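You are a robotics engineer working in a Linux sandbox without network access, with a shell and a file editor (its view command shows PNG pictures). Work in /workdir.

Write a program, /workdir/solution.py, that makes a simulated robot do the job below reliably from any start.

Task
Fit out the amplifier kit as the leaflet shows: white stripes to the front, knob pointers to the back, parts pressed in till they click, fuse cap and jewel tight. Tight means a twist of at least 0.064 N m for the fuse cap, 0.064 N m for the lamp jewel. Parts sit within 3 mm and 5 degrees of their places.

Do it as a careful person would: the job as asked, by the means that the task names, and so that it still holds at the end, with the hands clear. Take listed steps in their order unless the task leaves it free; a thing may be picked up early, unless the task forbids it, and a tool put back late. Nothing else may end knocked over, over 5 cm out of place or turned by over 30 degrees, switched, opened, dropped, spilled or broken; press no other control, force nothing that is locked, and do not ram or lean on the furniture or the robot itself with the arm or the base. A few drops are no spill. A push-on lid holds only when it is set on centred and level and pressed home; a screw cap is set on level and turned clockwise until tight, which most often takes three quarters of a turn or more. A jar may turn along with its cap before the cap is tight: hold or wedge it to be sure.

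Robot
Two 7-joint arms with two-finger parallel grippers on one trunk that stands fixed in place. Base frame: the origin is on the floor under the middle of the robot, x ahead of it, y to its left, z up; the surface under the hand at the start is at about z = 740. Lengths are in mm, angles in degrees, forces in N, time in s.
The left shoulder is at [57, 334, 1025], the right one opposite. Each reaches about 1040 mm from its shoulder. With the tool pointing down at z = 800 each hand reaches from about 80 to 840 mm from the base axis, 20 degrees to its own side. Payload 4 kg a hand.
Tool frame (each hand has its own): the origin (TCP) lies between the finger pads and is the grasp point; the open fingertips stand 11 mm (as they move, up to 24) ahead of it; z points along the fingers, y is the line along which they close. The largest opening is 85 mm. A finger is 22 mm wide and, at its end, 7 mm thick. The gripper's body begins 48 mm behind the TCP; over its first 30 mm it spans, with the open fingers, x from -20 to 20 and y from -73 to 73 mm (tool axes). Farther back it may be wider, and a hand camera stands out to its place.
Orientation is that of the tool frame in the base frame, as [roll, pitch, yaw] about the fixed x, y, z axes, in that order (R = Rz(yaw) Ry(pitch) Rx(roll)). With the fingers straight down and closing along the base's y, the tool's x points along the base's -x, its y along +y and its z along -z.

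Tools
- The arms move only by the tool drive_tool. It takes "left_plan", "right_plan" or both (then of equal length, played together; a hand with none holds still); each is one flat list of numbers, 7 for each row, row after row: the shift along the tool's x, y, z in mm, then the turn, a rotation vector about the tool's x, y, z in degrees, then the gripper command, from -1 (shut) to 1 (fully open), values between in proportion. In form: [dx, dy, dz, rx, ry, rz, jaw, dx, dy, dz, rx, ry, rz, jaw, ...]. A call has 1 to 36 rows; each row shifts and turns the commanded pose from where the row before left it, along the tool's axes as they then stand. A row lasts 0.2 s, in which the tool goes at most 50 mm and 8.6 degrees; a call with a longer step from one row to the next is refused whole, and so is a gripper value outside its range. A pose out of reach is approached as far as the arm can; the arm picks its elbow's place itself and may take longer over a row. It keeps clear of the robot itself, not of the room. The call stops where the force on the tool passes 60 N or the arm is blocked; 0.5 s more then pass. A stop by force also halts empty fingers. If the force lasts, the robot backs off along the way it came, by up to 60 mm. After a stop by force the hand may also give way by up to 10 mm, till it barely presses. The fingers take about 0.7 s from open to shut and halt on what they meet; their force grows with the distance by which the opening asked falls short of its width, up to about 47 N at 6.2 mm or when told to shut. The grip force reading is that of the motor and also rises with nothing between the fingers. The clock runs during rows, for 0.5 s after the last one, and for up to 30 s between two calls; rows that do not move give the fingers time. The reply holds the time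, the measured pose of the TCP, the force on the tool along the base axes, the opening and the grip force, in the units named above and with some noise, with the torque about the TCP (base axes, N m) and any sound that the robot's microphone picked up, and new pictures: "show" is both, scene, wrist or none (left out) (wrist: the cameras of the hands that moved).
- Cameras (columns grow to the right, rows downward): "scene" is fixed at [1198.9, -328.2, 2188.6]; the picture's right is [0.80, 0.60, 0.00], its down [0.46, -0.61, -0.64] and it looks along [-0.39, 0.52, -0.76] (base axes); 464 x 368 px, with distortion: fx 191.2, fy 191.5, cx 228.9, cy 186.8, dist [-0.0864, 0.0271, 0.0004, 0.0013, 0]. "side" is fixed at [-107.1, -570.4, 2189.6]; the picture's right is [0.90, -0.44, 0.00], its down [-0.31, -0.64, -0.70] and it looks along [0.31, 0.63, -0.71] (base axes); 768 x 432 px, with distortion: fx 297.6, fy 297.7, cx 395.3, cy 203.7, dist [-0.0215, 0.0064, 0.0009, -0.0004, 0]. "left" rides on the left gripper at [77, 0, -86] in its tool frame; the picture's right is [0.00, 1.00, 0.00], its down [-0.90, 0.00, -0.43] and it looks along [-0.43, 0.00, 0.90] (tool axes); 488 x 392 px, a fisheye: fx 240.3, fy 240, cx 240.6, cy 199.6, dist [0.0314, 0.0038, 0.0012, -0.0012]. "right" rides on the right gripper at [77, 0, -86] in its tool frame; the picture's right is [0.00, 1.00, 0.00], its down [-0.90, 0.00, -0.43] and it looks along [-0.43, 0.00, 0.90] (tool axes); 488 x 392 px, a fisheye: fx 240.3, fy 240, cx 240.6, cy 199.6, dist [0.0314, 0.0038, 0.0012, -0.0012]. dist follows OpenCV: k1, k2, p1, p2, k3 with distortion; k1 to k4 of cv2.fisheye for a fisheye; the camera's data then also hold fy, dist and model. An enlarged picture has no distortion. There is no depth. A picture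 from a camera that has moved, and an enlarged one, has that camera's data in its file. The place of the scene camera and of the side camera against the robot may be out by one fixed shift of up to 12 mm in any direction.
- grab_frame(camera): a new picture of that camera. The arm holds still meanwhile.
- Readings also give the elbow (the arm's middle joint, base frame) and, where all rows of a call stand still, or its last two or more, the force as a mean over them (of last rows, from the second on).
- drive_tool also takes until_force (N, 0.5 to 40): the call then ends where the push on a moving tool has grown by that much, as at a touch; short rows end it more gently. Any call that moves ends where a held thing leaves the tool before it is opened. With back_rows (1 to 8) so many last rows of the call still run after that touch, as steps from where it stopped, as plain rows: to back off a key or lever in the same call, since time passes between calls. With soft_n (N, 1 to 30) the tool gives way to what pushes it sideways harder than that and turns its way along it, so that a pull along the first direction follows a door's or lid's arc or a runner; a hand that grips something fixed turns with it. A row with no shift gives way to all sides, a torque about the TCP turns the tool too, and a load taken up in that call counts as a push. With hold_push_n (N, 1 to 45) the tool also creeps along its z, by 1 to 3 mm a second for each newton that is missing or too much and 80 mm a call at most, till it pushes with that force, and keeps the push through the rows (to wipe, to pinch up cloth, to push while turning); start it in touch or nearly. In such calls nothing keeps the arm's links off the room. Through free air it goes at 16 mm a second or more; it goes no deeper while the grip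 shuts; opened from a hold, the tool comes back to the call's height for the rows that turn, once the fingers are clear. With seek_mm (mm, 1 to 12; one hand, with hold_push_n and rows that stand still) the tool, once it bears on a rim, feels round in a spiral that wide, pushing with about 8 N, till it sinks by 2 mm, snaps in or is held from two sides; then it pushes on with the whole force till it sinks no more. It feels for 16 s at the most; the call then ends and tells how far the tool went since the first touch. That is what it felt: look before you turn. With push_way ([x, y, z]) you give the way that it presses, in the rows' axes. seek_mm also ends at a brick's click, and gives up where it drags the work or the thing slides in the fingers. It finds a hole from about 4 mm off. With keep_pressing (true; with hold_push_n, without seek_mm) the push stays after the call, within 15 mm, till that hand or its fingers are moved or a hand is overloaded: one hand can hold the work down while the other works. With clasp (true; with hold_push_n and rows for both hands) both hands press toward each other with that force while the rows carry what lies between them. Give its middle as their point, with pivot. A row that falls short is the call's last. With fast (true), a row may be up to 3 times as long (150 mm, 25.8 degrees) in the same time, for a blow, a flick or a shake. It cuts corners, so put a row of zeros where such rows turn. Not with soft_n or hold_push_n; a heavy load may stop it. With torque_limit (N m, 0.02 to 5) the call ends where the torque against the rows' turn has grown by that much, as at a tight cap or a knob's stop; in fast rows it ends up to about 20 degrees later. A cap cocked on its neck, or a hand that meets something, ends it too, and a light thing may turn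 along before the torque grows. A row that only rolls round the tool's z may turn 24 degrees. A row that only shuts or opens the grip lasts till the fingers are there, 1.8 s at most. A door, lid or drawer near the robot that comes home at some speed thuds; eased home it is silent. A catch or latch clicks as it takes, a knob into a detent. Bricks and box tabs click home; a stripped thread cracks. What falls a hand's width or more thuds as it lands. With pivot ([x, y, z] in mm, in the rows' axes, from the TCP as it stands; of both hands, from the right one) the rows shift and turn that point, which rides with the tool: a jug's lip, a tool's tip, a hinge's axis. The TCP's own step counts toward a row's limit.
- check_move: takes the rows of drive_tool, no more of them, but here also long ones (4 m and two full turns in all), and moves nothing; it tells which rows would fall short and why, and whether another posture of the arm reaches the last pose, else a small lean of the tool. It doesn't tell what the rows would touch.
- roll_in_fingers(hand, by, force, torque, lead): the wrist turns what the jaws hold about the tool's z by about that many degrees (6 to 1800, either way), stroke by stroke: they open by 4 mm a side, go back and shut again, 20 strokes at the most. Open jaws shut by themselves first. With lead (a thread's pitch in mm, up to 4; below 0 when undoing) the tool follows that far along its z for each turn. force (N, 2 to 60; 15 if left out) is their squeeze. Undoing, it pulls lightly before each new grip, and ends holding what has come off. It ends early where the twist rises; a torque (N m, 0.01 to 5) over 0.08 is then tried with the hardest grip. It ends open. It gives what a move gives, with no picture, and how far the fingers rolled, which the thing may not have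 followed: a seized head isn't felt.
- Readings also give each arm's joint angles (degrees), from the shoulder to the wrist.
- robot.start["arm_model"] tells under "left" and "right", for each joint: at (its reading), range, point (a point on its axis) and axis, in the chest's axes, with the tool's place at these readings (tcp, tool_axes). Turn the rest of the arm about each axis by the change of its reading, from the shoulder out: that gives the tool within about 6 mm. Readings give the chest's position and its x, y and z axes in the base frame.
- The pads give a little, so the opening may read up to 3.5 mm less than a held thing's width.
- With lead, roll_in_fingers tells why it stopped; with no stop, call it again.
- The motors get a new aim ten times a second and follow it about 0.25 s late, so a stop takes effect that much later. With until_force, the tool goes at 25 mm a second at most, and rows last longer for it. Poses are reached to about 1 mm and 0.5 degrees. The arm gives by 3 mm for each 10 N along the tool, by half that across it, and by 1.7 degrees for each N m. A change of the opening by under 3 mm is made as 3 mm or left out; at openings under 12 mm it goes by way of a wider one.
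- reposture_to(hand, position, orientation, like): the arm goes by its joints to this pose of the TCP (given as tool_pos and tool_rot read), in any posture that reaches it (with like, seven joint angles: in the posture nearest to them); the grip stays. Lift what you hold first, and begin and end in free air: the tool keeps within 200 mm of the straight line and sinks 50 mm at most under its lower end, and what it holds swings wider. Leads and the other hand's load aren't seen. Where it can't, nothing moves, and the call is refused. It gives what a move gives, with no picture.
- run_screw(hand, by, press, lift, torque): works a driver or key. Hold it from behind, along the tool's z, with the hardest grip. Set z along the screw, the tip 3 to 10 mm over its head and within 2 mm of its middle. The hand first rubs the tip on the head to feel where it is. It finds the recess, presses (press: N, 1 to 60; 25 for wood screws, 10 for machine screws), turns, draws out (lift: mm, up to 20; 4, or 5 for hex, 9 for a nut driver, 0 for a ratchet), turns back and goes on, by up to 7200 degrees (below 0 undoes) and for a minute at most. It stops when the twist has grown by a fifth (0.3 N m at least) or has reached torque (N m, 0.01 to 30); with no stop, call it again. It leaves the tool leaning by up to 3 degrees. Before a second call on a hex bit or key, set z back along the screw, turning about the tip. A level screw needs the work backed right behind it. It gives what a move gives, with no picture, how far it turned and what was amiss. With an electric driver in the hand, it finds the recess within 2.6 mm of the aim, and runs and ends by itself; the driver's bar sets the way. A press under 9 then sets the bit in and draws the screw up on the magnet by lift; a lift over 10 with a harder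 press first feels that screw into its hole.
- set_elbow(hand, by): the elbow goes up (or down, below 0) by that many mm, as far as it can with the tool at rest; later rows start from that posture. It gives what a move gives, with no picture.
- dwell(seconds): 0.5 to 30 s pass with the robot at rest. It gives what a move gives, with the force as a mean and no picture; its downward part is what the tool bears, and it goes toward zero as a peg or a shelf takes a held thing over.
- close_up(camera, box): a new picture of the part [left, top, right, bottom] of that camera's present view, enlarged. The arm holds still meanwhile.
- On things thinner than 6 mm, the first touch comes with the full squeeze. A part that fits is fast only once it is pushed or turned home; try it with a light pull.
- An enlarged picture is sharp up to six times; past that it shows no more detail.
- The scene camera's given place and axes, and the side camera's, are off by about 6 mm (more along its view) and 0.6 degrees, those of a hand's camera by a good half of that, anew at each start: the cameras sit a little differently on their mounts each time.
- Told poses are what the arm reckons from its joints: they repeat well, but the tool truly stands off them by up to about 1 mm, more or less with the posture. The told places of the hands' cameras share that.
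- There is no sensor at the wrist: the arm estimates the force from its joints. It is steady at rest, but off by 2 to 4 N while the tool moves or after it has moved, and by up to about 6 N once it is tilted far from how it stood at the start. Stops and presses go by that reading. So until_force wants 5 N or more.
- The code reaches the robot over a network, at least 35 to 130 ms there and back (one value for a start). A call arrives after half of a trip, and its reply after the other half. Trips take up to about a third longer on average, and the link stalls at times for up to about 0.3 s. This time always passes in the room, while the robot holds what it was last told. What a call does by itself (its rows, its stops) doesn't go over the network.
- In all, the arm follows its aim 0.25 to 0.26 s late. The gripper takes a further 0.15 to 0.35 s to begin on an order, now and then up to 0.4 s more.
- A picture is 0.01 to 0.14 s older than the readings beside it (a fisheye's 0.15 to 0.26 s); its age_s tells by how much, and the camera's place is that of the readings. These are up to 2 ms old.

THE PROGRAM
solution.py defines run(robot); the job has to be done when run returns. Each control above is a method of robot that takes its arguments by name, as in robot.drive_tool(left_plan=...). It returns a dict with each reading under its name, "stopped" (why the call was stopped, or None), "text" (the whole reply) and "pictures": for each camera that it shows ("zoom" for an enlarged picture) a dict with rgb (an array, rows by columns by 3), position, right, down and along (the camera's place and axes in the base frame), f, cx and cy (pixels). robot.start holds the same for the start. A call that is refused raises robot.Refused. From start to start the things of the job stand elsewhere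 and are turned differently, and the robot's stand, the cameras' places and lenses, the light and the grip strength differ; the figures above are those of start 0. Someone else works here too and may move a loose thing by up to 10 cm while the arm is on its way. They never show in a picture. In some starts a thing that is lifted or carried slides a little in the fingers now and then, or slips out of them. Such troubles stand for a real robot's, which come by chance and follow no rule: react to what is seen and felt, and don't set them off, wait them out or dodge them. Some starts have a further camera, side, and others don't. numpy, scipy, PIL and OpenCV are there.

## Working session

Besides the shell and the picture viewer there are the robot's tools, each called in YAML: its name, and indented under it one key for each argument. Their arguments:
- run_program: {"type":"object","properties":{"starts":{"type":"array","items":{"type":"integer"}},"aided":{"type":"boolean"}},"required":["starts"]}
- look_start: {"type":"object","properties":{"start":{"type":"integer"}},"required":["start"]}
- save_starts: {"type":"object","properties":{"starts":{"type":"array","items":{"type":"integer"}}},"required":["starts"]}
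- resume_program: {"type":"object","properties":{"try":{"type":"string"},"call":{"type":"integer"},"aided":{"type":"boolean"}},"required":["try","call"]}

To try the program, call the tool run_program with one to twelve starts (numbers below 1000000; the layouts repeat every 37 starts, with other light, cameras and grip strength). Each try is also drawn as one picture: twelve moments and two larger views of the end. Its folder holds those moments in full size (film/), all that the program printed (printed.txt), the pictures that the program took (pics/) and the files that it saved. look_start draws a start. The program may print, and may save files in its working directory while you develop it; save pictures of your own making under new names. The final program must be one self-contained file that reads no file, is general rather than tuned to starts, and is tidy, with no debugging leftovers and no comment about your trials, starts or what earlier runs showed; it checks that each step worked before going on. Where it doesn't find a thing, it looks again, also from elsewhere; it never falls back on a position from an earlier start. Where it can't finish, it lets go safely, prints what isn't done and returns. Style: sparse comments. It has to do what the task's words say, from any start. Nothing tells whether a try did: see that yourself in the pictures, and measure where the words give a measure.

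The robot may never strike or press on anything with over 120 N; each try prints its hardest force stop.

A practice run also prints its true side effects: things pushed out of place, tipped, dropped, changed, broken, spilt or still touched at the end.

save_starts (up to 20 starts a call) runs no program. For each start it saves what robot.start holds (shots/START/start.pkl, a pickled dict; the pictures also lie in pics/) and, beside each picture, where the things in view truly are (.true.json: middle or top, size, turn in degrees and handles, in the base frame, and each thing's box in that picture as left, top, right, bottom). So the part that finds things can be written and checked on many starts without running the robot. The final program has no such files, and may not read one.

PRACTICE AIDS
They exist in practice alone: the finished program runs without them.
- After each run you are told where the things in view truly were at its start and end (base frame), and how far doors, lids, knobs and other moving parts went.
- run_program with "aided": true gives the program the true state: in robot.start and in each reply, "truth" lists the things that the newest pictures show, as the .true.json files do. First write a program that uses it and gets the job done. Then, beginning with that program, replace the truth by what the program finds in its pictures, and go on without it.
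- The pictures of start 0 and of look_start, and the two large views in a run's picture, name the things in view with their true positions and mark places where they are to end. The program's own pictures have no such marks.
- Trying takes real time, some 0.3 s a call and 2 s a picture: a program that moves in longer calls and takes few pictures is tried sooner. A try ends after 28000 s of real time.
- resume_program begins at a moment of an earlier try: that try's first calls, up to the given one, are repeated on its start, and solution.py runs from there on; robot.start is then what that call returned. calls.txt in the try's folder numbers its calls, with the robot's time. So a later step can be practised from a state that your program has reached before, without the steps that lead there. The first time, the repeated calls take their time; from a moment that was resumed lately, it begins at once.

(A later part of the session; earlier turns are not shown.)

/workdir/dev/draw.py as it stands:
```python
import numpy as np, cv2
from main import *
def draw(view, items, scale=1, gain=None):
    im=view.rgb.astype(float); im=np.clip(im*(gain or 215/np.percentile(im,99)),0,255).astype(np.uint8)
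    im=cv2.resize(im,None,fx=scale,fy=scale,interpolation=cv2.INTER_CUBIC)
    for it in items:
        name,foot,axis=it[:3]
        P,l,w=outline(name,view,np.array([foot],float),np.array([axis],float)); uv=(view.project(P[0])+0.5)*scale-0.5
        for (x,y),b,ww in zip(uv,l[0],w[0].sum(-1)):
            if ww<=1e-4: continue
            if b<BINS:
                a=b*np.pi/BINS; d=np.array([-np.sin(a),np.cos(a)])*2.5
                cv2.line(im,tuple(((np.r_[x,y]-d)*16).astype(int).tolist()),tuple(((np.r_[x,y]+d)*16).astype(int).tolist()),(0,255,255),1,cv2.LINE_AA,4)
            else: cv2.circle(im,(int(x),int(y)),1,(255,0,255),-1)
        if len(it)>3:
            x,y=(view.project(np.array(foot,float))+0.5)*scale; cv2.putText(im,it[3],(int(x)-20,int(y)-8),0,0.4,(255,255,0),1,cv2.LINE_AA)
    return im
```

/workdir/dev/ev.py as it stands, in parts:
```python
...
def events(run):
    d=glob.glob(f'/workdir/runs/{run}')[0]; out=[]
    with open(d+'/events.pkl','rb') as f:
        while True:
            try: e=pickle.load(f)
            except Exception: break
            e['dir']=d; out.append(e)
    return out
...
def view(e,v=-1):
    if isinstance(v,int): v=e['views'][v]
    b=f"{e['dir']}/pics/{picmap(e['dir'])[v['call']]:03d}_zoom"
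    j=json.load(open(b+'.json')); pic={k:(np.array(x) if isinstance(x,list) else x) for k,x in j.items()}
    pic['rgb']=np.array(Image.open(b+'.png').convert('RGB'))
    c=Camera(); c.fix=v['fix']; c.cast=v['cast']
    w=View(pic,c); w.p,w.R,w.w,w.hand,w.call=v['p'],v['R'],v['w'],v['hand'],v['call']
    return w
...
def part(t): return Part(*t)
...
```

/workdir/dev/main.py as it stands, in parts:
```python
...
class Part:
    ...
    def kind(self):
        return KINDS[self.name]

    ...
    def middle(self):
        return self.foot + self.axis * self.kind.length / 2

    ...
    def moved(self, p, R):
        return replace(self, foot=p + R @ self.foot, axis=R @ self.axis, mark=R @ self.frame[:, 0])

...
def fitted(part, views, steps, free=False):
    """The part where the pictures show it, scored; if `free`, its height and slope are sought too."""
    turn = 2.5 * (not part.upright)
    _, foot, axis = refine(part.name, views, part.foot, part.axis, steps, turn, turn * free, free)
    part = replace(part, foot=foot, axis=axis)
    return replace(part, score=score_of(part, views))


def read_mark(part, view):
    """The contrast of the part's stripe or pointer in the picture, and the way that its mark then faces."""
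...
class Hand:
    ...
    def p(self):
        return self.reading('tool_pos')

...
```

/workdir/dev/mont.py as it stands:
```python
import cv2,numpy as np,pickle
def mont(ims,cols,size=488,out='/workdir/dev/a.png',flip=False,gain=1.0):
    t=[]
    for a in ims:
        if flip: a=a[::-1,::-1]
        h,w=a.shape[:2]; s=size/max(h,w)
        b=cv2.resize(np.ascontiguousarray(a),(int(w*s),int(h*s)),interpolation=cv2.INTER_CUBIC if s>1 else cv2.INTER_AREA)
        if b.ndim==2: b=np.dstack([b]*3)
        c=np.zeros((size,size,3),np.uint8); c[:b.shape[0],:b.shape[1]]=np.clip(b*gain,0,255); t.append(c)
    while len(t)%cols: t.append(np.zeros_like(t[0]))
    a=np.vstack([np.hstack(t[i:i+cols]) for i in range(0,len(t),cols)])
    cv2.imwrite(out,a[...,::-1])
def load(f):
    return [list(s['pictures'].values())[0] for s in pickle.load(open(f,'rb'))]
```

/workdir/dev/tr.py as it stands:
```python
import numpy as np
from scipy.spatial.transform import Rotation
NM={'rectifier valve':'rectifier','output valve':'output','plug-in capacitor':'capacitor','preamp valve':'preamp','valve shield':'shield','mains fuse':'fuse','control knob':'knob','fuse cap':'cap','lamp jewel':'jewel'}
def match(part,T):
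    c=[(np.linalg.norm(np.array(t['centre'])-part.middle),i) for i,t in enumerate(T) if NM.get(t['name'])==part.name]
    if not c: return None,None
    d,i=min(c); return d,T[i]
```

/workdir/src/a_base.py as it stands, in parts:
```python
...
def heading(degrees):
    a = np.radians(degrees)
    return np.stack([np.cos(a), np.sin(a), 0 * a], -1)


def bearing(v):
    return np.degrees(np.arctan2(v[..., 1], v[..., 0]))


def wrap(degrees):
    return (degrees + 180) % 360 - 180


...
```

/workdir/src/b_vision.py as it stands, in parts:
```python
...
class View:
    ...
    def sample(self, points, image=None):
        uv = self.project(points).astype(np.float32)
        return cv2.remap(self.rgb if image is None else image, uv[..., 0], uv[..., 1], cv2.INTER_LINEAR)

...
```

View /workdir/dev/a.png

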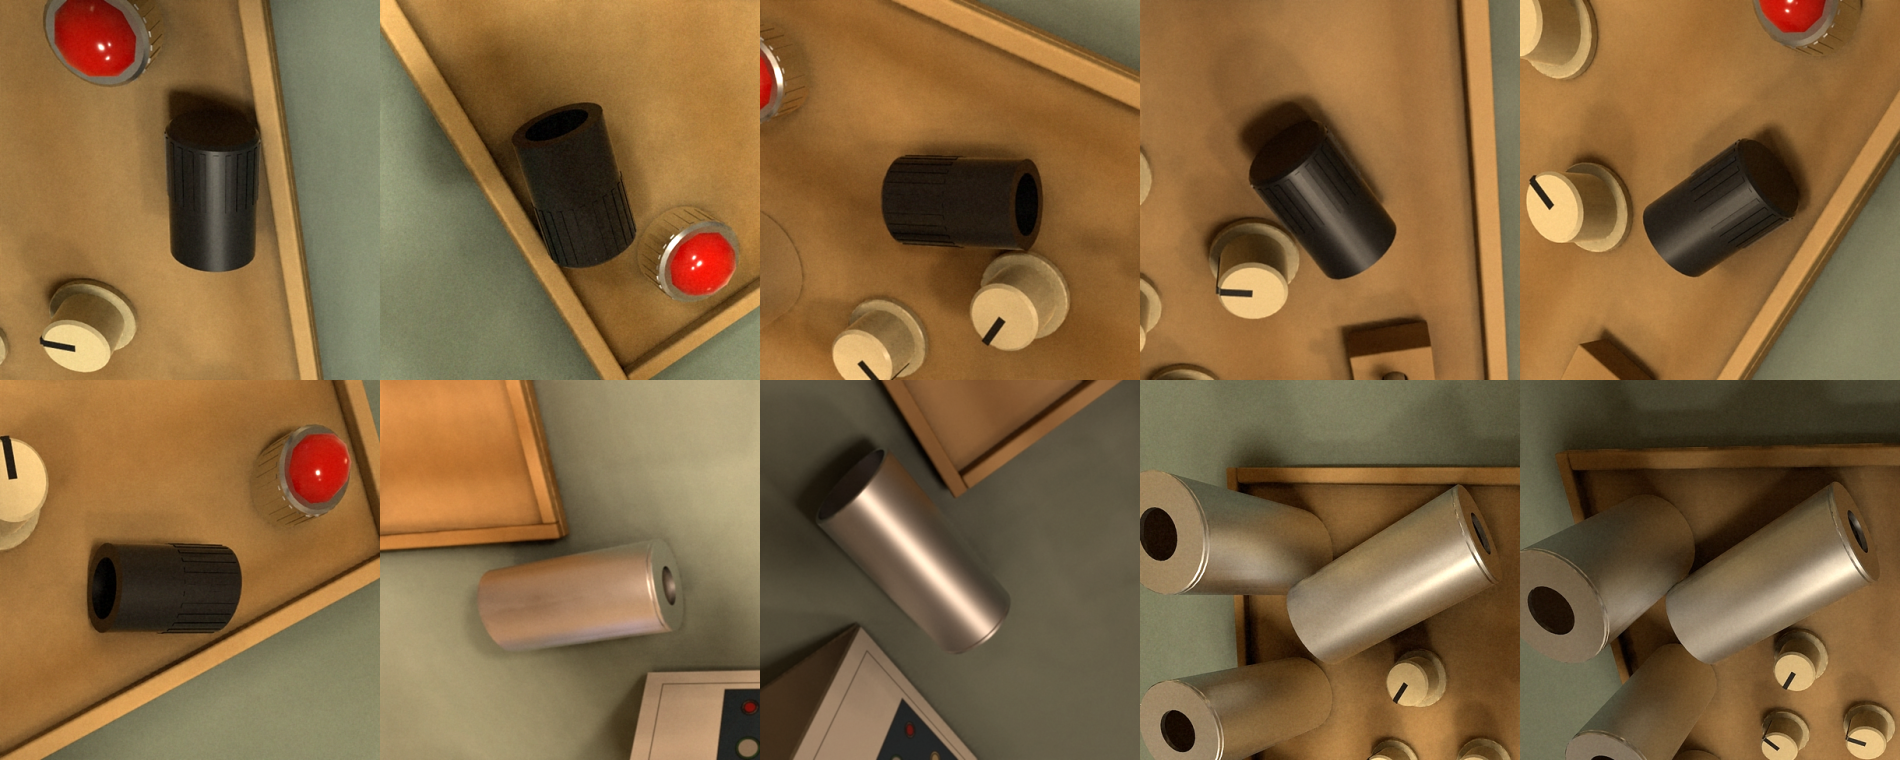

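```bash
cd /workdir; awk '$1>=536 && $1<=600 || $1>=840 && $1<=900' runs/026_start18/log.txt | cut -c1-190; echo ...; awk '$1>=1030' runs/026_start18/log.txt | grep -v "stroke\|examine\|search" | cut -c1-150 | head -70
```

```text
 536  855.7  examine preamp 0.87->1.31 [539.1 490.7 754.4] [ 0.09 -1.   -0.03] err [0.1 0.7 0.4] tilt 92/92
 536  855.7 LEG ('preamp', 90, -4) L [-90.   3.] spin 200.0 cost 78 stop [396. 360. 755.] [ 1.    0.   -0.03]
 542  867.9   reach preamp 1.09 moved [-0.6 -0.5  0. ] err [-0.5  0.2  0.4] tilt 92/92
 546  873.6   took w 26.4 off 1.25 err [ 0.7  0.2 -2.9] tilt 92/92
 552  882.7   hold w 26.4 False slide -0.5 was err [ 0.5  0.3 -2.3] tilt 92/92 | now err [ 0.   0.3 -2.3] tilt 92/92
 557  889.4    drive until=8 [446.8 359.8 777.4] F [-0.4 -0.7  0.9] w 26.4  the force on the tool changed by as much as w
 557  889.4   set_in True off [-0.1  0.2  1.9]
 561  893.1   put preamp False err [ 0.  -1.   0.4] tilt 92/92 1071
 561  893.1 LEG ('preamp', 90, -4) L [-70.   5.] spin 180.0 cost 21 stop [594. 348. 746.] [0. 0. 1.]
 564  899.2   reach preamp 1.58 moved [0.2 1.  0. ] err [0.2 0.  0.4] tilt 92/92
 570  907.4   took w 26.8 off 1.5 err [ 0.  -0.3 -0.6] tilt 92/92
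 573  913.5   hold w 26.8 True slide 2.0 was err [ 0.3  0.2 -0.8] tilt 0/0 dyaw 135 | now err [ 2.1  0.2 -1.5] tilt 0/0 dyaw -170
 576  917.1 TROUBLE the left hand falls short of its pose
 583  927.7   hold w 26.8 False slide 0.7 was err [ 1.9 -0.1 -1.2] tilt 92/92 | now err [ 2.6 -0.1 -1.5] tilt 92/92
 588  934.2    drive until=8 [448.9 375.6 770.5] F [ 2.3 -3.4  3.1] w 26.8  the force on the tool changed by as much as w
 588  934.2   set_in False off [-0.4  0.4  6.6]
 590  935.7   hold w 26.8 False slide 0.2 was err [ 2.5 -0.2 -1.6] tilt 92/92 | now err [ 2.7 -0.2 -1.7] tilt 92/92
 595  942.3    drive until=8 [449.4 375.5 770.4] F [ 1.6 -3.5  2.7] w 26.8  the force on the tool changed by as much as w
 595  942.3   set_in False off [0.4 0.2 6.1]
 597  943.8   hold w 26.8 False slide 0.0 was err [ 2.8 -0.1 -1.9] tilt 92/91 | now err [ 2.8 -0.1 -1.9] tilt 92/91
 841 1351.3   reach fuse 0.68 moved [ 0.3 -1.5  0. ] err [-1.9 -0.3 -0. ] tilt 0/0
 846 1357.9   took w 6.4 off 0.0 err [ 1.7  0.3 -0.8] tilt 1/0
 853 1372.4   hold w 6.4 False slide 10.7 was err [ 1.2  0.2 -0.7] tilt 0/0 | now err [ -2.5   0.2 -10.8] tilt 0/0
 854 1372.4   aim [ 0.17 -0.23]
 858 1378.5    drive until=8 [746.2 201.9 857.1] F [ 0.5 -0.6 -0.5] w 6.4  the force on the tool changed by as much as w
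 859 1385.0    drive hold_=10 seek_=3 [745.4 205.4 840.8] F [ 0.6 -1.4  1.1] w 6.0  it sank and bears again, or is held from two 
 860 1385.0   hold w 6.0 False slide 8.2 was err [ -2.1   0.1 -10.8] tilt 5/1 | now err [ -4.9   0.1 -18.5] tilt 5/1
 860 1385.0   set_in False off [-0.4  3.4 19.1]
 862 1387.0   hold w 6.4 False slide -9.0 was err [ -5.3   0.4 -18.7] tilt 5/1 | now err [ -2.2   0.4 -10.3] tilt 5/1
 864 1390.5    drive until=8 [745.9 201.9 856.7] F [ 0.3 -0.7  1.7] w 6.0  the force on the tool changed by as much as w
 865 1398.0    drive hold_=10 seek_=3 [745.5 205.3 840.7] F [ 0.4 -1.9 -0.1] w 6.0  it sank and bears again, or is held from two 
 866 1398.0   hold w 6.0 False slide 11.0 was err [ -1.5   0.2 -10. ] tilt 5/0 | now err [ -5.3   0.2 -20.3] tilt 5/0
 866 1398.0   set_in False off [-0.4  3.6 20.9]
 868 1400.1   hold w 6.0 False slide -11.2 was err [ -4.6  -0.1 -20.6] tilt 5/0 | now err [ -0.8  -0.1 -10. ] tilt 5/0
 872 1406.1    drive until=8 [746.1 201.4 856.3] F [ 0.5 -1.4  1. ] w 6.0  the force on the tool changed by as much as w
 873 1412.7    drive hold_=10 seek_=3 [744.8 206.7 846.2] F [ 2.2 -2.8  1. ] w 6.0  it sank and bears again, or is held from two 
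 874 1412.7   hold w 6.0 False slide 10.7 was err [ 0.  -0.  -9.8] tilt 9/0 | now err [ -3.7  -0.  -19.9] tilt 9/0
 874 1412.7   set_in False off [-1.   4.9 25.9]
 876 1414.6   hold w 6.0 False slide -10.0 was err [ -4.2  -0.1 -20. ] tilt 9/0 | now err [ -0.8  -0.1 -10.6] tilt 9/0
 876 1414.6 TROUBLE it does not go in
 881 1426.9   hold w 6.0 False slide 12.2 was err [ -0.8   0.3 -10.4] tilt 8/0 | now err [ -5.    0.3 -21.9] tilt 8/0
 883 1429.9    drive until=8 [ 580.5 -190.6  802. ] F [ 0.5 -0.5 -1.8] w 6.0  the force on the tool changed by as much as w
 884 1435.4    drive hold_=10 seek_=3 [ 576.9 -192.6  793.6] F [ 0.4 -1.8 -1.6] w 6.0  it sank and bears again, or is held from two 
 885 1435.4   hold w 6.0 False slide 7.5 was err [ -4.    0.1 -21.5] tilt 11/0 | now no truth
 885 1435.4   set_in False off [-3.7 -2.2 33. ]
 887 1437.1   hold w 6.0 False slide -6.5 was no truth | now err [ -4.4  -0.1 -23.2] tilt 11/0
 891 1442.7    drive until=8 [ 580.  -190.6  801.7] F [-0.5 -1.1 -0.1] w 6.0  the force on the tool changed by as much as w
 892 1448.2    drive hold_=10 seek_=3 [ 576.2 -191.8  794.5] F [-0.4 -1.3 -0.4] w 6.0  it sank and bears again, or is held from two 
 893 1448.2   hold w 6.0 False slide -10.0 was err [ -3.8  -0.  -22.5] tilt 13/0 | now err [ -0.3  -0.  -13.2] tilt 13/0
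 893 1448.2   set_in False off [-4.3 -1.5 17.5]
 895 1449.9   hold w 6.0 False slide 9.7 was err [ -0.3  -0.1 -13.7] tilt 13/0 | now err [ -3.6  -0.1 -22.9] tilt 13/0
 899 1455.6    drive until=8 [ 580.6 -190.9  801.9] F [-0.2 -0.4  0.4] w 6.0  the force on the tool changed by as much as w
 900 1462.0    drive hold_=10 seek_=3 [ 577.  -193.7  795.3] F [ 1.  -2.  -0.6] w 6.0  it sank and bears again, or is held from two 
...
1045 1652.8 TROUBLE no grip reaches it
1045 1652.8 LEG ('cap', -162, -70) L [24.   11.52] spin 145.0 cost 9 home
1058 1683.1   reach cap 1.60 moved [ 5.4 -4.   0. ] no truth
1058 1683.1 TROUBLE it is not where it was
1097 1759.7 LEG ('cap', -162, -70) L [28.   11.14] spin 100.0 cost 10 home
1107 1782.3   reach cap 1.49 moved [1.  1.3 0. ] no truth
1113 1790.3   took w 22.8 off 0.0 no truth
1119 1799.4   hold w 22.8 False slide 0.2 was no truth | now no truth
1120 1799.4   aim [ 0.15 -0.42]
1125 1806.7    drive until=8 [745.8 201.2 850.9] F [ 1.8 -1.4  0.8] w 22.8  the force on the tool changed by as much as w
1126 1824.0    drive hold_=10 seek_=3 [745.6 204.8 850.8] F [-1.6 -4.2  8.6] w 22.8  
1127 1824.0   hold w 22.8 False slide 0.0 was no truth | now no truth
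1127 1824.0   set_in False off [-0.4  3.2 13.6]
1129 1825.8   hold w 22.8 False slide -0.2 was no truth | now no truth
1134 1832.8    drive until=8 [746.  201.2 850.9] F [ 0.3 -2.  -0.3] w 22.8  the force on the tool changed by as much as w
1135 1849.7    drive hold_=10 seek_=3 [745.9 203.  838. ] F [ 2.6 -1.9  1.4] w 22.8  it sank and bears again, or is held from two 
1135 1849.7   set_in True off [-0.   1.4  0.6]
1139 1853.4   put cap False no truth 2228
1145 1863.1   reach cap 0.96 moved [0.3 0.3 0. ] no truth
1283 2091.8   screwed cap True no truth 2553
1283 2091.8 LEG ('jewel', 162, -70) R [0.  8.5] spin 275.0 cost 32 home
1294 2110.5   reach jewel 1.20 moved [ 3.9 -4.1  0. ] no truth
1294 2110.5 TROUBLE it is not where it was
1316 2148.2 LEG ('jewel', 162, -70) R [0.  8.5] spin 275.0 cost 30 home
1322 2156.2   reach jewel 1.20 moved [0.3 0.  0. ] no truth
1328 2164.3   took w 24.0 off -0.5 no truth
1334 2175.8   hold w 23.6 False slide -1.0 was no truth | now no truth
1335 2175.8   aim [-1.32  0.37]
1340 2183.6   set_in True off [ 1.3 -0.  -0.9]
1347 2191.1   put jewel False no truth 2635
1358 2212.5   reach jewel 0.72 moved [0.6 0.2 0. ] no truth
1468 2352.8   screwed jewel True no truth 2841
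1468 2352.8 LEG ('knob', -90, -66) L [20.    5.79] spin 340.0 cost 16 home
1474 2364.0   reach knob 0.73 moved [ 5.8 -3.   0. ] no truth
1474 2364.0 TROUBLE it is not where it was
1499 2406.1 LEG ('knob', -90, -66) L [20.    5.79] spin 335.0 cost 16 home
1512 2435.1   reach knob 0.73 moved [1.2 0.6 0. ] no truth
1518 2443.0   took w 19.6 off 0.75 no truth
1525 2457.7   hold w 19.2 True slide 0.5 was no truth | now no truth
1526 2457.7   aim [-0.08 -0.24]
1531 2466.1   set_in True off [0.3 0.3 0.6]
1532 2466.1   hold w 19.2 True slide 0.5 was no truth | now no truth
1534 2469.9    drive hold_=25 [677.8 206.7 827.7] F [-7.4  4.3 25.5] w 19.2  
1535 2472.1    drive hold_=35 [677.5 206.7 826.6] F [-11.5   5.2  35.7] w 19.2 snap 
1542 2480.3   put knob True no truth 2957
1542 2480.3 LEG ('knob', -30, -66) L [28.    4.57] spin 340.0 cost 23 home
1548 2493.8   reach knob 0.81 moved [ 5.  -3.4  0. ] err [-1.2 -0.8  0. ] tilt 0/0 dyaw 0
1548 2493.8 TROUBLE it is not where it was
1576 2547.4 LEG ('knob', -30, -66) L [-16.     6.42] spin 120.0 cost 18 home
1587 2566.2   reach knob 1.20 moved [2.  0.2 0. ] err [ 0.1 -0.2  0. ] tilt 0/0 dyaw -1
1592 2572.6   took w 19.6 off 0.5 err [ 0.4  0.2 -0.2] tilt 0/0 dyaw -1
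1598 2582.9   hold w 19.6 True slide -0.7 was err [ 0.5  0.2 -0.1] tilt 0/0 dyaw -2 | now err [0.3 0.2 0.7] tilt 0/0 dyaw 2
1599 2582.9   aim [ 0.2  -0.31]
1604 2591.5    drive until=8 [621.2 208.7 830.3] F [0.9 0.1 1.2] w 19.6  the force on the tool changed by as much as w
1604 2591.5   set_in True off [-0.1  0.2  1.2]
1605 2591.5   hold w 19.6 True slide -0.7 was err [0.3 0.3 1. ] tilt 0/0 dyaw 3 | now err [0.1 0.3 1.7] tilt 0/0 dyaw 4
1606 2594.0    drive hold_=25 [621.2 208.7 830. ] F [-7.1  4.4 25.5] w 19.6  
1607 2596.2    drive hold_=35 [621.2 208.7 829.9] F [-9.7  5.4 35. ] w 19.6  
1608 2598.4    drive hold_=45 [621.6 209.1 826.3] F [-11.1   5.5  44.6] w 19.6 snap 
1615 2607.3   put knob True err [ 0.3 -0.7  0. ] tilt 0/0 dyaw 2 3070
1615 2607.3 LEG ('knob', 30, -66) R [-8.    7.74] spin 325.0 cost 13 home
1624 2629.1   reach knob 1.27 moved [ 4.5 -2.4  0. ] err [-1.7  0.9  0. ] tilt 0/0 dyaw -1
1624 2629.1 TROUBLE it is not where it was
1644 2653.5 LEG ('knob', 30, -66) R [-8.    7.74] spin 325.0 cost 13 home
1650 2661.6   reach knob 1.52 moved [0.6 0.3 0. ] err [-1.7  0.9  0. ] tilt 0/0 dyaw -5
1656 2669.4   took w 19.2 off 0.75 err [ 1.1 -0.2 -0.1] tilt 0/0 dyaw -5
1662 2678.5   hold w 19.2 True slide 0.2 was err [ 0.9 -0.3  0.2] tilt 0/0 dyaw -5 | now err [ 0.9 -0.3 -0. ] tilt 0/0 dyaw 11
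1663 2678.5   aim [-1.39  0.33]
1668 2686.6    drive until=8 [554.7 213.7 839. ] F [ 1.7 -0.7 -0.4] w 19.2  the force on the tool changed by as much as w
1669 2692.5    drive hold_=10 seek_=3 [555.8 214.2 828.7] F [ 2.  -0.3  1.6] w 19.2  it sank and bears again, or is held from two 
```

```bash
cd /workdir; for s in 3 4 6 7 18 22 23; do echo == $s; grep -v "   drive\|reposture" runs/026_start$s/log.txt | awk '/LEG.*stop/ && !/\[0. 0. 1.\]/{n=9} n>0{print; n--}' | grep -v "hold\|search" | cut -c1-140 | head -14; done
```

```text
== 3
== 4
 392  671.8 LEG ('output', 72, 64) L [90. 12.] spin 0.0 cost 39 stop [271.  60. 758.] [1. 0. 0.]
 398  685.7   reach output 1.08 moved [-1.1  0.   0. ] err [-1.6 -0.4  0.5] tilt 90/90
 404  694.1   took w 36.4 off -3.0 err [-1.6  0.2 -0.9] tilt 90/90
 416  713.8   set_in True off [ 0.6 -0.5  0.2]
 423  721.9   put output False err [3.  1.  0.5] tilt 90/90 852
 423  721.9 LEG ('output', 72, 64) R [-70.   8.] spin 180.0 cost 23 stop [674. 263. 746.] [0. 0. 1.]
 435  747.5   reach output 1.40 moved [-3.6 -1.2  0. ] err [-0.6 -0.2  0.5] tilt 90/90
 441  755.1   took w 36.4 off 0.0 err [-0.8 -0.2 -0.5] tilt 90/90
== 6
 313  477.8 LEG ('output', 72, 64) L [85.  3.] spin 335.0 cost 81 stop [327. 180. 758.] [1. 0. 0.]
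 319  488.6   reach output 1.43 moved [0.3 0.3 0. ] err [ 0.6 -0.5  0.5] tilt 90/90
 325  497.0   took w 36.7 off 1.5 err [-0.1 -1.4  0.5] tilt 90/90
 335  511.4   set_in True off [ 0.2  0.1 -1.1]
 342  518.9   put output False err [ 0.  -2.   0.5] tilt 90/90 602
 342  518.9 LEG ('output', 72, 64) R [-70.   8.] spin 180.0 cost 18 stop [544. 214. 745.] [0. 0. 1.]
 354  544.2   reach output 1.81 moved [0.3 2.2 0. ] err [0.3 0.2 0.5] tilt 90/90
 360  551.9   took w 36.4 off 2.5 err [-0.3  0.3 -0.8] tilt 90/90
== 7
 646 1003.7 LEG ('preamp', 30, -4) L [-95.   3.] spin 180.0 cost 43 stop [414. 209. 755.] [ 0.5   0.87 -0.03]
 652 1020.5   reach preamp 1.51 moved [-2.7  0.   0. ] err [-2.5  0.2 -3.2] tilt 92/96
 658 1028.0   took w 26.4 off -1.0 err [-2.6 -0.2  3. ] tilt 92/96
 669 1042.2   set_in True off [-0.5 -0.5 -2.2]
 673 1045.8   put preamp False err [-2.  -3.   0.4] tilt 92/92 1190
 673 1045.8 LEG ('preamp', 30, -4) L [-70.   5.] spin 180.0 cost 22 stop [644. 148. 746.] [0. 0. 1.]
 679 1054.6   reach preamp 1.46 moved [2.1 4.9 0. ] err [0.1 1.9 0.4] tilt 92/92
 679 1054.6 TROUBLE it is not where it was
 803 1236.9 LEG ('preamp', 90, -4) L [-90.   3.] spin 200.0 cost 70 stop [396. 180. 755.] [ 1.    0.   -0.03]
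 809 1253.2   reach preamp 1.05 moved [-0.1  0.5  0. ] err [-0.2  0.9  0.4] tilt 92/92
 815 1261.1   took w 26.9 off 0.25 err [-0.7  0.2 -0.6] tilt 92/92
 826 1276.6   set_in True off [ 0.2 -0.   0.4]
 833 1283.4   put preamp False err [-1.   1.   0.4] tilt 92/92 1435
 833 1283.4 LEG ('preamp', 90, -4) L [-70.   5.] spin 180.0 cost 21 stop [644. 148. 746.] [0. 0. 1.]
== 18
 411  657.7 LEG ('preamp', 30, -4) L [-90.   3.] spin 200.0 cost 79 stop [396. 360. 755.] [ 1.    0.   -0.03]
 417  673.7   reach preamp 1.27 moved [ 0.1 -0.2  0. ] err [-0.2 -0.2  0.4] tilt 92/92
 423  682.1   took w 26.8 off 0.5 err [ 0.4  0.3 -1.5] tilt 92/92
 434  698.3   set_in True off [0.4 0.4 1.4]
 438  701.9   put preamp False err [3.  1.  0.4] tilt 92/92 829
 438  701.9 LEG ('preamp', 30, -4) L [-70.   5.] spin 180.0 cost 21 stop [594. 348. 746.] [0. 0. 1.]
 442  709.1   reach preamp 1.62 moved [-3.3 -0.9  0. ] err [-0.3  0.1  0.4] tilt 92/92
 448  717.4   took w 26.8 off 0.0 err [-0.4 -0.  -0.2] tilt 92/92
 536  855.7 LEG ('preamp', 90, -4) L [-90.   3.] spin 200.0 cost 78 stop [396. 360. 755.] [ 1.    0.   -0.03]
 542  867.9   reach preamp 1.09 moved [-0.6 -0.5  0. ] err [-0.5  0.2  0.4] tilt 92/92
 546  873.6   took w 26.4 off 1.25 err [ 0.7  0.2 -2.9] tilt 92/92
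 557  889.4   set_in True off [-0.1  0.2  1.9]
 561  893.1   put preamp False err [ 0.  -1.   0.4] tilt 92/92 1071
 561  893.1 LEG ('preamp', 90, -4) L [-70.   5.] spin 180.0 cost 21 stop [594. 348. 746.] [0. 0. 1.]
== 22
 419  658.1 LEG ('preamp', 30, -4) L [-100.    5.] spin 180.0 cost 43 stop [508. 360. 755.] [ 1.    0.   -0.03]
 425  677.2   reach preamp 1.40 moved [0.8 0.2 0. ] err [-0.6  0.2  0.4] tilt 92/92
 431  685.2   took w 26.7 off 0.0 err [-0.5 -0.1 -0.7] tilt 92/92
 442  699.8   set_in True off [ 0.3 -0.4 -0. ]
 447  704.8   put preamp False err [0.  0.  0.4] tilt 92/92 847
 447  704.8 LEG ('preamp', 30, -4) L [-70.   5.] spin 180.0 cost 25 stop [643. 298. 746.] [0. 0. 1.]
 453  713.7   reach preamp 1.62 moved [-0.3  0.   0. ] err [-0.3  0.   0.4] tilt 92/92
 459  721.9   took w 26.7 off 0.5 err [-0.5  0.2 -0.4] tilt 92/92
== 23
```

```bash
cd /workdir/dev; cat > t7.py <<'EOF'
from ev import *
import collections
R=collections.defaultdict(list)
for s in (30,16,3,4,7,6,22,23,0,18):
    took=None
    for e in events(f'026_start{s}'):
        if e['kind'] in('took','hold'):
            v=e['views'][-1]; p=part(e['held']).moved(v['p'],v['R']); d,t=match(p,e['truth'])
            if t is None or d>30: took=None if e['kind']=='took' else took; continue
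            c=(np.array(t['centre'])-v['p'])@v['R']; m=(heading(t['yaw']-90.))@v['R']
            if e['kind']=='took': took=(c,m,t['tilt']<10,e['call']); continue
            if took is None: continue
            spin=np.degrees(np.arccos(np.clip(m@took[1],-1,1))) if took[2] and t['tilt']<10 else 0
            dt=t['tilt']-np.degrees(np.arccos(np.clip(p.axis[2],-1,1)))
            if np.linalg.norm(c-took[0])>2.2 or spin>3 or abs(dt)>2.5: print(s,e['call'],p.name,'moved',(c-took[0]).round(1),'spin',round(spin),'dtilt',round(dt))
            took=(c,m,t['tilt']<10,e['call'])
EOF
python3 t7.py
```

```text
30 366 output moved [-0.   0.5  0.4] spin 6 dtilt 0
30 643 shield moved [-0.2  0.4 -0.4] spin 4 dtilt 0
30 676 shield moved [-1.3  0.1 -0. ] spin 5 dtilt 0
30 830 shield moved [-1.3  0.1  0.7] spin 4 dtilt 0
16 385 capacitor moved [ 0.3 -0.1  5.8] spin 3 dtilt 0
16 417 capacitor moved [ 0.4  0.2 -0.4] spin 4 dtilt 0
16 1048 knob moved [-0.4  0.1  0.5] spin 4 dtilt 0
3 488 preamp moved [ 0.6 -0.2  0. ] spin 0 dtilt 5
4 904 shield moved [ 0.3  0.1 -0.7] spin 0 dtilt 10
4 910 shield moved [-0.1 -0.2 -0. ] spin 0 dtilt 10
4 1058 shield moved [0.8 0.  0.4] spin 0 dtilt 16
4 1065 shield moved [ 0.   0.2 -0.5] spin 0 dtilt 15
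7 664 preamp moved [-1.   0.5  0.3] spin 0 dtilt -4
6 366 output moved [-0.1  0.4  1.5] spin 0 dtilt 3
6 551 preamp moved [ 1.  -0.6  2.7] spin 1 dtilt 0
6 811 shield moved [ 0.4 -0.5 -0.3] spin 5 dtilt 0
6 821 shield moved [ 0.3 -0.4 -2.2] spin 3 dtilt -1
0 193 output moved [ 0.8 -0.6 16.5] spin 1 dtilt 0
0 333 capacitor moved [-0.1 -0.1  0.1] spin 3 dtilt 0
0 367 preamp moved [ 0.5  0.4 -0.5] spin 4 dtilt 0
0 646 shield moved [-0.8  0.9  3.5] spin 1 dtilt 0
0 1005 knob moved [ 0.2  0.3 -0.2] spin 4 dtilt 0
18 170 rectifier moved [-0.2 -0.  -0.2] spin 7 dtilt 3
18 500 preamp moved [ 0.1  0.1 -0.7] spin 7 dtilt 0
18 860 fuse moved [-0.4  0.2 -0. ] spin 2 dtilt 4
18 862 fuse moved [ 0.4 -0.3  0.2] spin 1 dtilt 4
18 866 fuse moved [-0.7  0.2 -0.3] spin 2 dtilt 5
18 868 fuse moved [-0.7  0.3  0.2] spin 0 dtilt 5
18 874 fuse moved [-0.8 -0.1 -0.2] spin 2 dtilt 9
18 876 fuse moved [0.5 0.1 0.1] spin 0 dtilt 9
18 881 fuse moved [ 0.  -0.4 -0.3] spin 0 dtilt 8
18 885 fuse moved [-1.   0.1 -0.4] spin 0 dtilt 11
18 893 fuse moved [-0.6  0.2  0.2] spin 0 dtilt 13
18 895 fuse moved [-0.   0.1  0.5] spin 0 dtilt 13
18 901 fuse moved [-0.3  0.  -0.7] spin 0 dtilt 15
```

```bash
cd /workdir/dev; cat > ds.py <<'EOF'
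from ev import *
STARTS=(30,16,3,4,7,6,22,23,0,18)
def held_set(runs=None):
    for run in runs or [f'026_start{s}' for s in STARTS]:
        for e in events(run):
            if e['kind'] in('took','hold'):
                v=e['views'][-1]; h=part(e['held']); p=h.moved(v['p'],v['R']); d,t=match(p,e['truth'])
                yield run,e,h,p,(t if t is not None and d<25 else None)
EOF
cat > t8.py <<'EOF'
from ds import *
rows=[]
for run,e,h,p,t in held_set():
    if t is None or not p.kind.plug or not p.upright or t['tilt']>5: continue
    v=view(e); true=heading(t['yaw']-90.)
    off=wrap(bearing(true)-bearing(v.eye-p.foot))
    if abs(off)>60: continue
    dz=t['centre'][2]-p.middle[2]
    q=replace(p,foot=p.foot+p.axis*(dz if abs(dz)>1.5 else 0))
    c,m=read_mark(q,v); f=fitted(q,[v],(0.5,0.2,0.1)); c2,m2=read_mark(f,v)
    rows.append((run[9:],e['call'],e['kind'],p.name,v.hand,round(off),round(c,2),round(wrap(bearing(m)-bearing(true)),1),round(wrap(bearing(m2)-bearing(true)),1),((f.foot-q.foot)@v.R)[:2].round(1)))
pickle.dump(rows,open('rows.pkl','wb'))
import itertools
for k,g in itertools.groupby(rows,lambda r:r[0]):
    g=list(g)
    for hd in (0,1):
        G=[r for r in g if r[4]==hd]
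        if G: print(k,'LR'[hd],len(G),'nofit mean %.1f sd %.1f max %.1f'%(np.mean([r[7] for r in G]),np.std([r[7] for r in G]),np.max([abs(r[7]) for r in G])),'| fit mean %.1f sd %.1f max %.1f'%(np.mean([r[8] for r in G]),np.std([r[8] for r in G]),np.max([abs(r[8]) for r in G])),'shift',np.median([r[9] for r in G],0),np.std([r[9] for r in G],0))
for r in rows:
    if abs(r[7])>3.5 or r[6]<0.28: print(r)
EOF
python3 t8.py | sed 's/np.float64//g; s/np.float32//g' | head -60
```

```text
30 L 27 nofit mean 0.9 sd 1.0 max 3.3 | fit mean 1.0 sd 3.2 max 8.2 shift [ 0.  -0.1] [0.88 0.56]
16 L 27 nofit mean -0.2 sd 1.0 max 2.2 | fit mean 1.0 sd 3.0 max 11.7 shift [0.1 0.2] [0.9  0.52]
3 L 24 nofit mean 1.3 sd 1.3 max 3.9 | fit mean 0.0 sd 1.8 max 5.8 shift [-0.15 -0.3 ] [0.73 0.36]
3 R 3 nofit mean 0.2 sd 0.5 max 0.7 | fit mean -2.5 sd 0.5 max 3.2 shift [ 0.5 -0.6] [0.78 0.25]
4 L 27 nofit mean 1.4 sd 1.1 max 3.5 | fit mean -0.2 sd 2.4 max 7.0 shift [-0.3 -0.3] [0.7  0.52]
7 L 21 nofit mean -0.2 sd 2.1 max 4.8 | fit mean 0.9 sd 3.1 max 7.9 shift [-0.1  0.4] [0.68 0.64]
7 R 11 nofit mean 2.2 sd 7.1 max 18.6 | fit mean -0.8 sd 5.8 max 17.2 shift [ 0.2 -0.6] [0.79 0.41]
6 L 19 nofit mean 5.9 sd 23.6 max 105.4 | fit mean -0.2 sd 3.2 max 8.7 shift [-0.7 -0.1] [0.59 0.52]
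6 R 6 nofit mean 0.8 sd 2.0 max 3.5 | fit mean -1.0 sd 0.8 max 2.5 shift [ 0.35 -0.45] [0.22 0.44]
22 L 24 nofit mean 1.0 sd 1.3 max 4.0 | fit mean 0.3 sd 2.0 max 5.5 shift [-0.5  -0.25] [0.84 0.44]
23 L 24 nofit mean 4.2 sd 19.0 max 94.3 | fit mean 6.2 sd 18.8 max 95.4 shift [0.25 0.2 ] [0.72 0.68]
0 L 29 nofit mean 2.6 sd 1.9 max 6.6 | fit mean 0.5 sd 3.3 max 11.7 shift [ 0.2 -0.5] [0.57 0.46]
18 L 24 nofit mean -0.9 sd 2.2 max 6.5 | fit mean -0.6 sd 3.2 max 7.0 shift [ 0.15 -0.1 ] [0.91 0.73]
('3', 386, 'took', 'preamp', 0, -34, (1.04), (3.9), (-1.2), array([-1. , -0.9]))
('7', 300, 'took', 'rectifier', 1, -45, (0.08), (-18.6), (-17.2), array([ 0.2, -0.6]))
('7', 306, 'hold', 'rectifier', 1, -44, (0.39), (8.4), (4.4), array([ 1. , -1.1]))
('7', 313, 'hold', 'rectifier', 1, -44, (0.16), (3.1), (-4.0), array([ 1.3, -1.3]))
('7', 331, 'took', 'rectifier', 1, -11, (0.86), (3.7), (1.7), array([-1. , -0.5]))
('7', 475, 'hold', 'capacitor', 1, -24, (0.71), (3.6), (0.5), array([ 0.9, -0.9]))
('7', 482, 'hold', 'capacitor', 1, -26, (0.34), (5.7), (1.8), array([ 0.2, -1.1]))
('7', 531, 'took', 'capacitor', 0, 49, (0.63), (-4.0), (-1.6), array([0.3, 0.5]))
('7', 537, 'hold', 'capacitor', 0, 49, (0.35), (-3.7), (-0.6), array([0.4, 0.6]))
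('7', 544, 'hold', 'capacitor', 0, 50, (0.03), (-4.8), (-1.6), array([-0.2,  0.6]))
('7', 594, 'hold', 'preamp', 1, -45, (1.01), (7.7), (-1.0), array([-0.3, -1.3]))
('7', 601, 'hold', 'preamp', 1, -45, (0.95), (7.6), (5.8), array([ 1.9, -0.5]))
('6', 412, 'hold', 'output', 0, 44, (0.59), (-4.4), (-3.8), array([-1.4, -0. ]))
('6', 419, 'hold', 'output', 0, 44, (0.3), (-5.8), (-3.0), array([-0.5,  0.5]))
('6', 505, 'hold', 'capacitor', 0, -47, (0.11), (105.4), (3.2), array([-0.7, -0.5]))
('6', 601, 'hold', 'preamp', 0, -37, (0.95), (4.5), (8.7), array([0.4, 0.8]))
('22', 403, 'hold', 'preamp', 0, -37, (0.83), (4.0), (1.8), array([-0.5, -0.3]))
('23', 356, 'hold', 'capacitor', 0, -42, (0.32), (6.1), (1.7), array([ 0.3, -0.7]))
('23', 363, 'hold', 'capacitor', 0, -42, (0.33), (6.8), (5.4), array([-0.6, -0.1]))
('23', 391, 'hold', 'capacitor', 0, -38, (0.17), (94.3), (95.4), array([0.5, 0. ]))
('23', 398, 'hold', 'capacitor', 0, -40, (0.35), (3.7), (3.9), array([ 0.9, -0.2]))
('23', 543, 'hold', 'preamp', 0, 47, (0.56), (-4.9), (2.6), array([-0.5,  1. ]))
('23', 550, 'hold', 'preamp', 0, 47, (0.66), (-4.4), (6.7), array([-0.6,  1.5]))
('0', 193, 'hold', 'output', 0, -46, (0.52), (4.1), (1.1), array([ 0.3, -0.6]))
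('0', 201, 'hold', 'output', 0, -44, (0.17), (2.7), (-0.7), array([ 0.1, -0.8]))
('0', 202, 'hold', 'output', 0, -44, (0.13), (3.2), (0.4), array([ 0.8, -0.7]))
('0', 361, 'took', 'preamp', 0, -21, (1.3), (5.0), (-0.4), array([-0. , -1.3]))
('0', 395, 'took', 'preamp', 0, -36, (0.79), (5.1), (-0.5), array([-0.1, -1.1]))
('0', 401, 'hold', 'preamp', 0, -36, (0.89), (5.1), (0.1), array([-0., -1.]))
('0', 505, 'took', 'preamp', 0, -35, (1.02), (6.5), (6.7), array([0.1, 0. ]))
('0', 510, 'hold', 'preamp', 0, -36, (0.88), (4.9), (2.7), array([ 0.2, -0.5]))
('0', 517, 'hold', 'preamp', 0, -36, (0.59), (6.6), (8.2), array([0.3, 0.2]))
('18', 170, 'hold', 'rectifier', 0, -25, (1.08), (-6.5), (2.3), array([-0.9,  2.2]))
('18', 178, 'hold', 'rectifier', 0, -23, (1.07), (-4.8), (1.8), array([-2.2,  1.8]))
('18', 210, 'hold', 'output', 0, 45, (0.25), (-0.7), (6.0), array([0.4, 1.2]))
('18', 241, 'hold', 'output', 0, 46, (0.25), (-2.6), (-4.3), array([ 1.6, -0.5]))
('18', 284, 'hold', 'capacitor', 0, -39, (1.06), (3.9), (-0.2), array([ 0.1, -0.9]))
```

```bash
cd /workdir/dev; cat > t9.py <<'EOF'
from ds import *
def unrolled(part,view,heights,radius,across):
    high=(view.eye-part.foot)@part.axis; out=view.eye-part.foot-high*part.axis; far=np.linalg.norm(out); x=out/far; y=np.cross(part.axis,x)
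    beta=np.arcsin(across/far); ray=-np.cos(beta)[:,None]*x+np.sin(beta)[:,None]*y
    pts=part.foot+out+ray*(far*np.cos(beta)-np.sqrt(np.maximum(radius**2-across**2,0)))[:,None]
    return view.sample(pts+heights[:,None,None]*part.axis)
want={('7',306),('7',482),('7',544),('7',594),('6',412),('6',505),('6',601),('23',356),('23',391),('23',550),('0',193),('0',201),('0',361),('0',505),('0',517),('18',170),('18',210),('18',241),('3',386),('18',284),('0',162),('0',247),('0',280),('0',367)}
ims=[]
for run,e,h,p,t in held_set():
    if (run[9:],e['call']) not in want: continue
    v=view(e); dz=t['centre'][2]-p.middle[2]; q=replace(p,foot=p.foot+p.axis*(dz if abs(dz)>1.5 else 0))
    r=p.kind.walls[0][1]; a=unrolled(q,v,np.arange(56,4,-0.2),r,np.arange(-26,26,0.2)); a=np.clip((a/255.)**0.6*290,0,255).astype(np.uint8)
    for s in (-r,r): a[::8,int((s+26)/0.2)]=(0,255,255)
    for z in p.kind.walls[0][0:3:2]: a[int((56-z)/0.2),::8]=(0,255,255)
    off=wrap(t['yaw']-90-bearing(v.eye-p.foot)); far=np.linalg.norm((v.eye-p.foot)[:2]); c,s,_=r*heading(off); a[::4,int((far*s/np.hypot(s,far-c)+26)/0.2)]=(255,0,255)
    cv2.putText(a,f"{run[9:]} {e['call']}",(2,14),0,0.5,(255,255,0)); ims.append(a)
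mont(ims,6,300)
EOF
python3 t9.py
```

```text
(no output)
```

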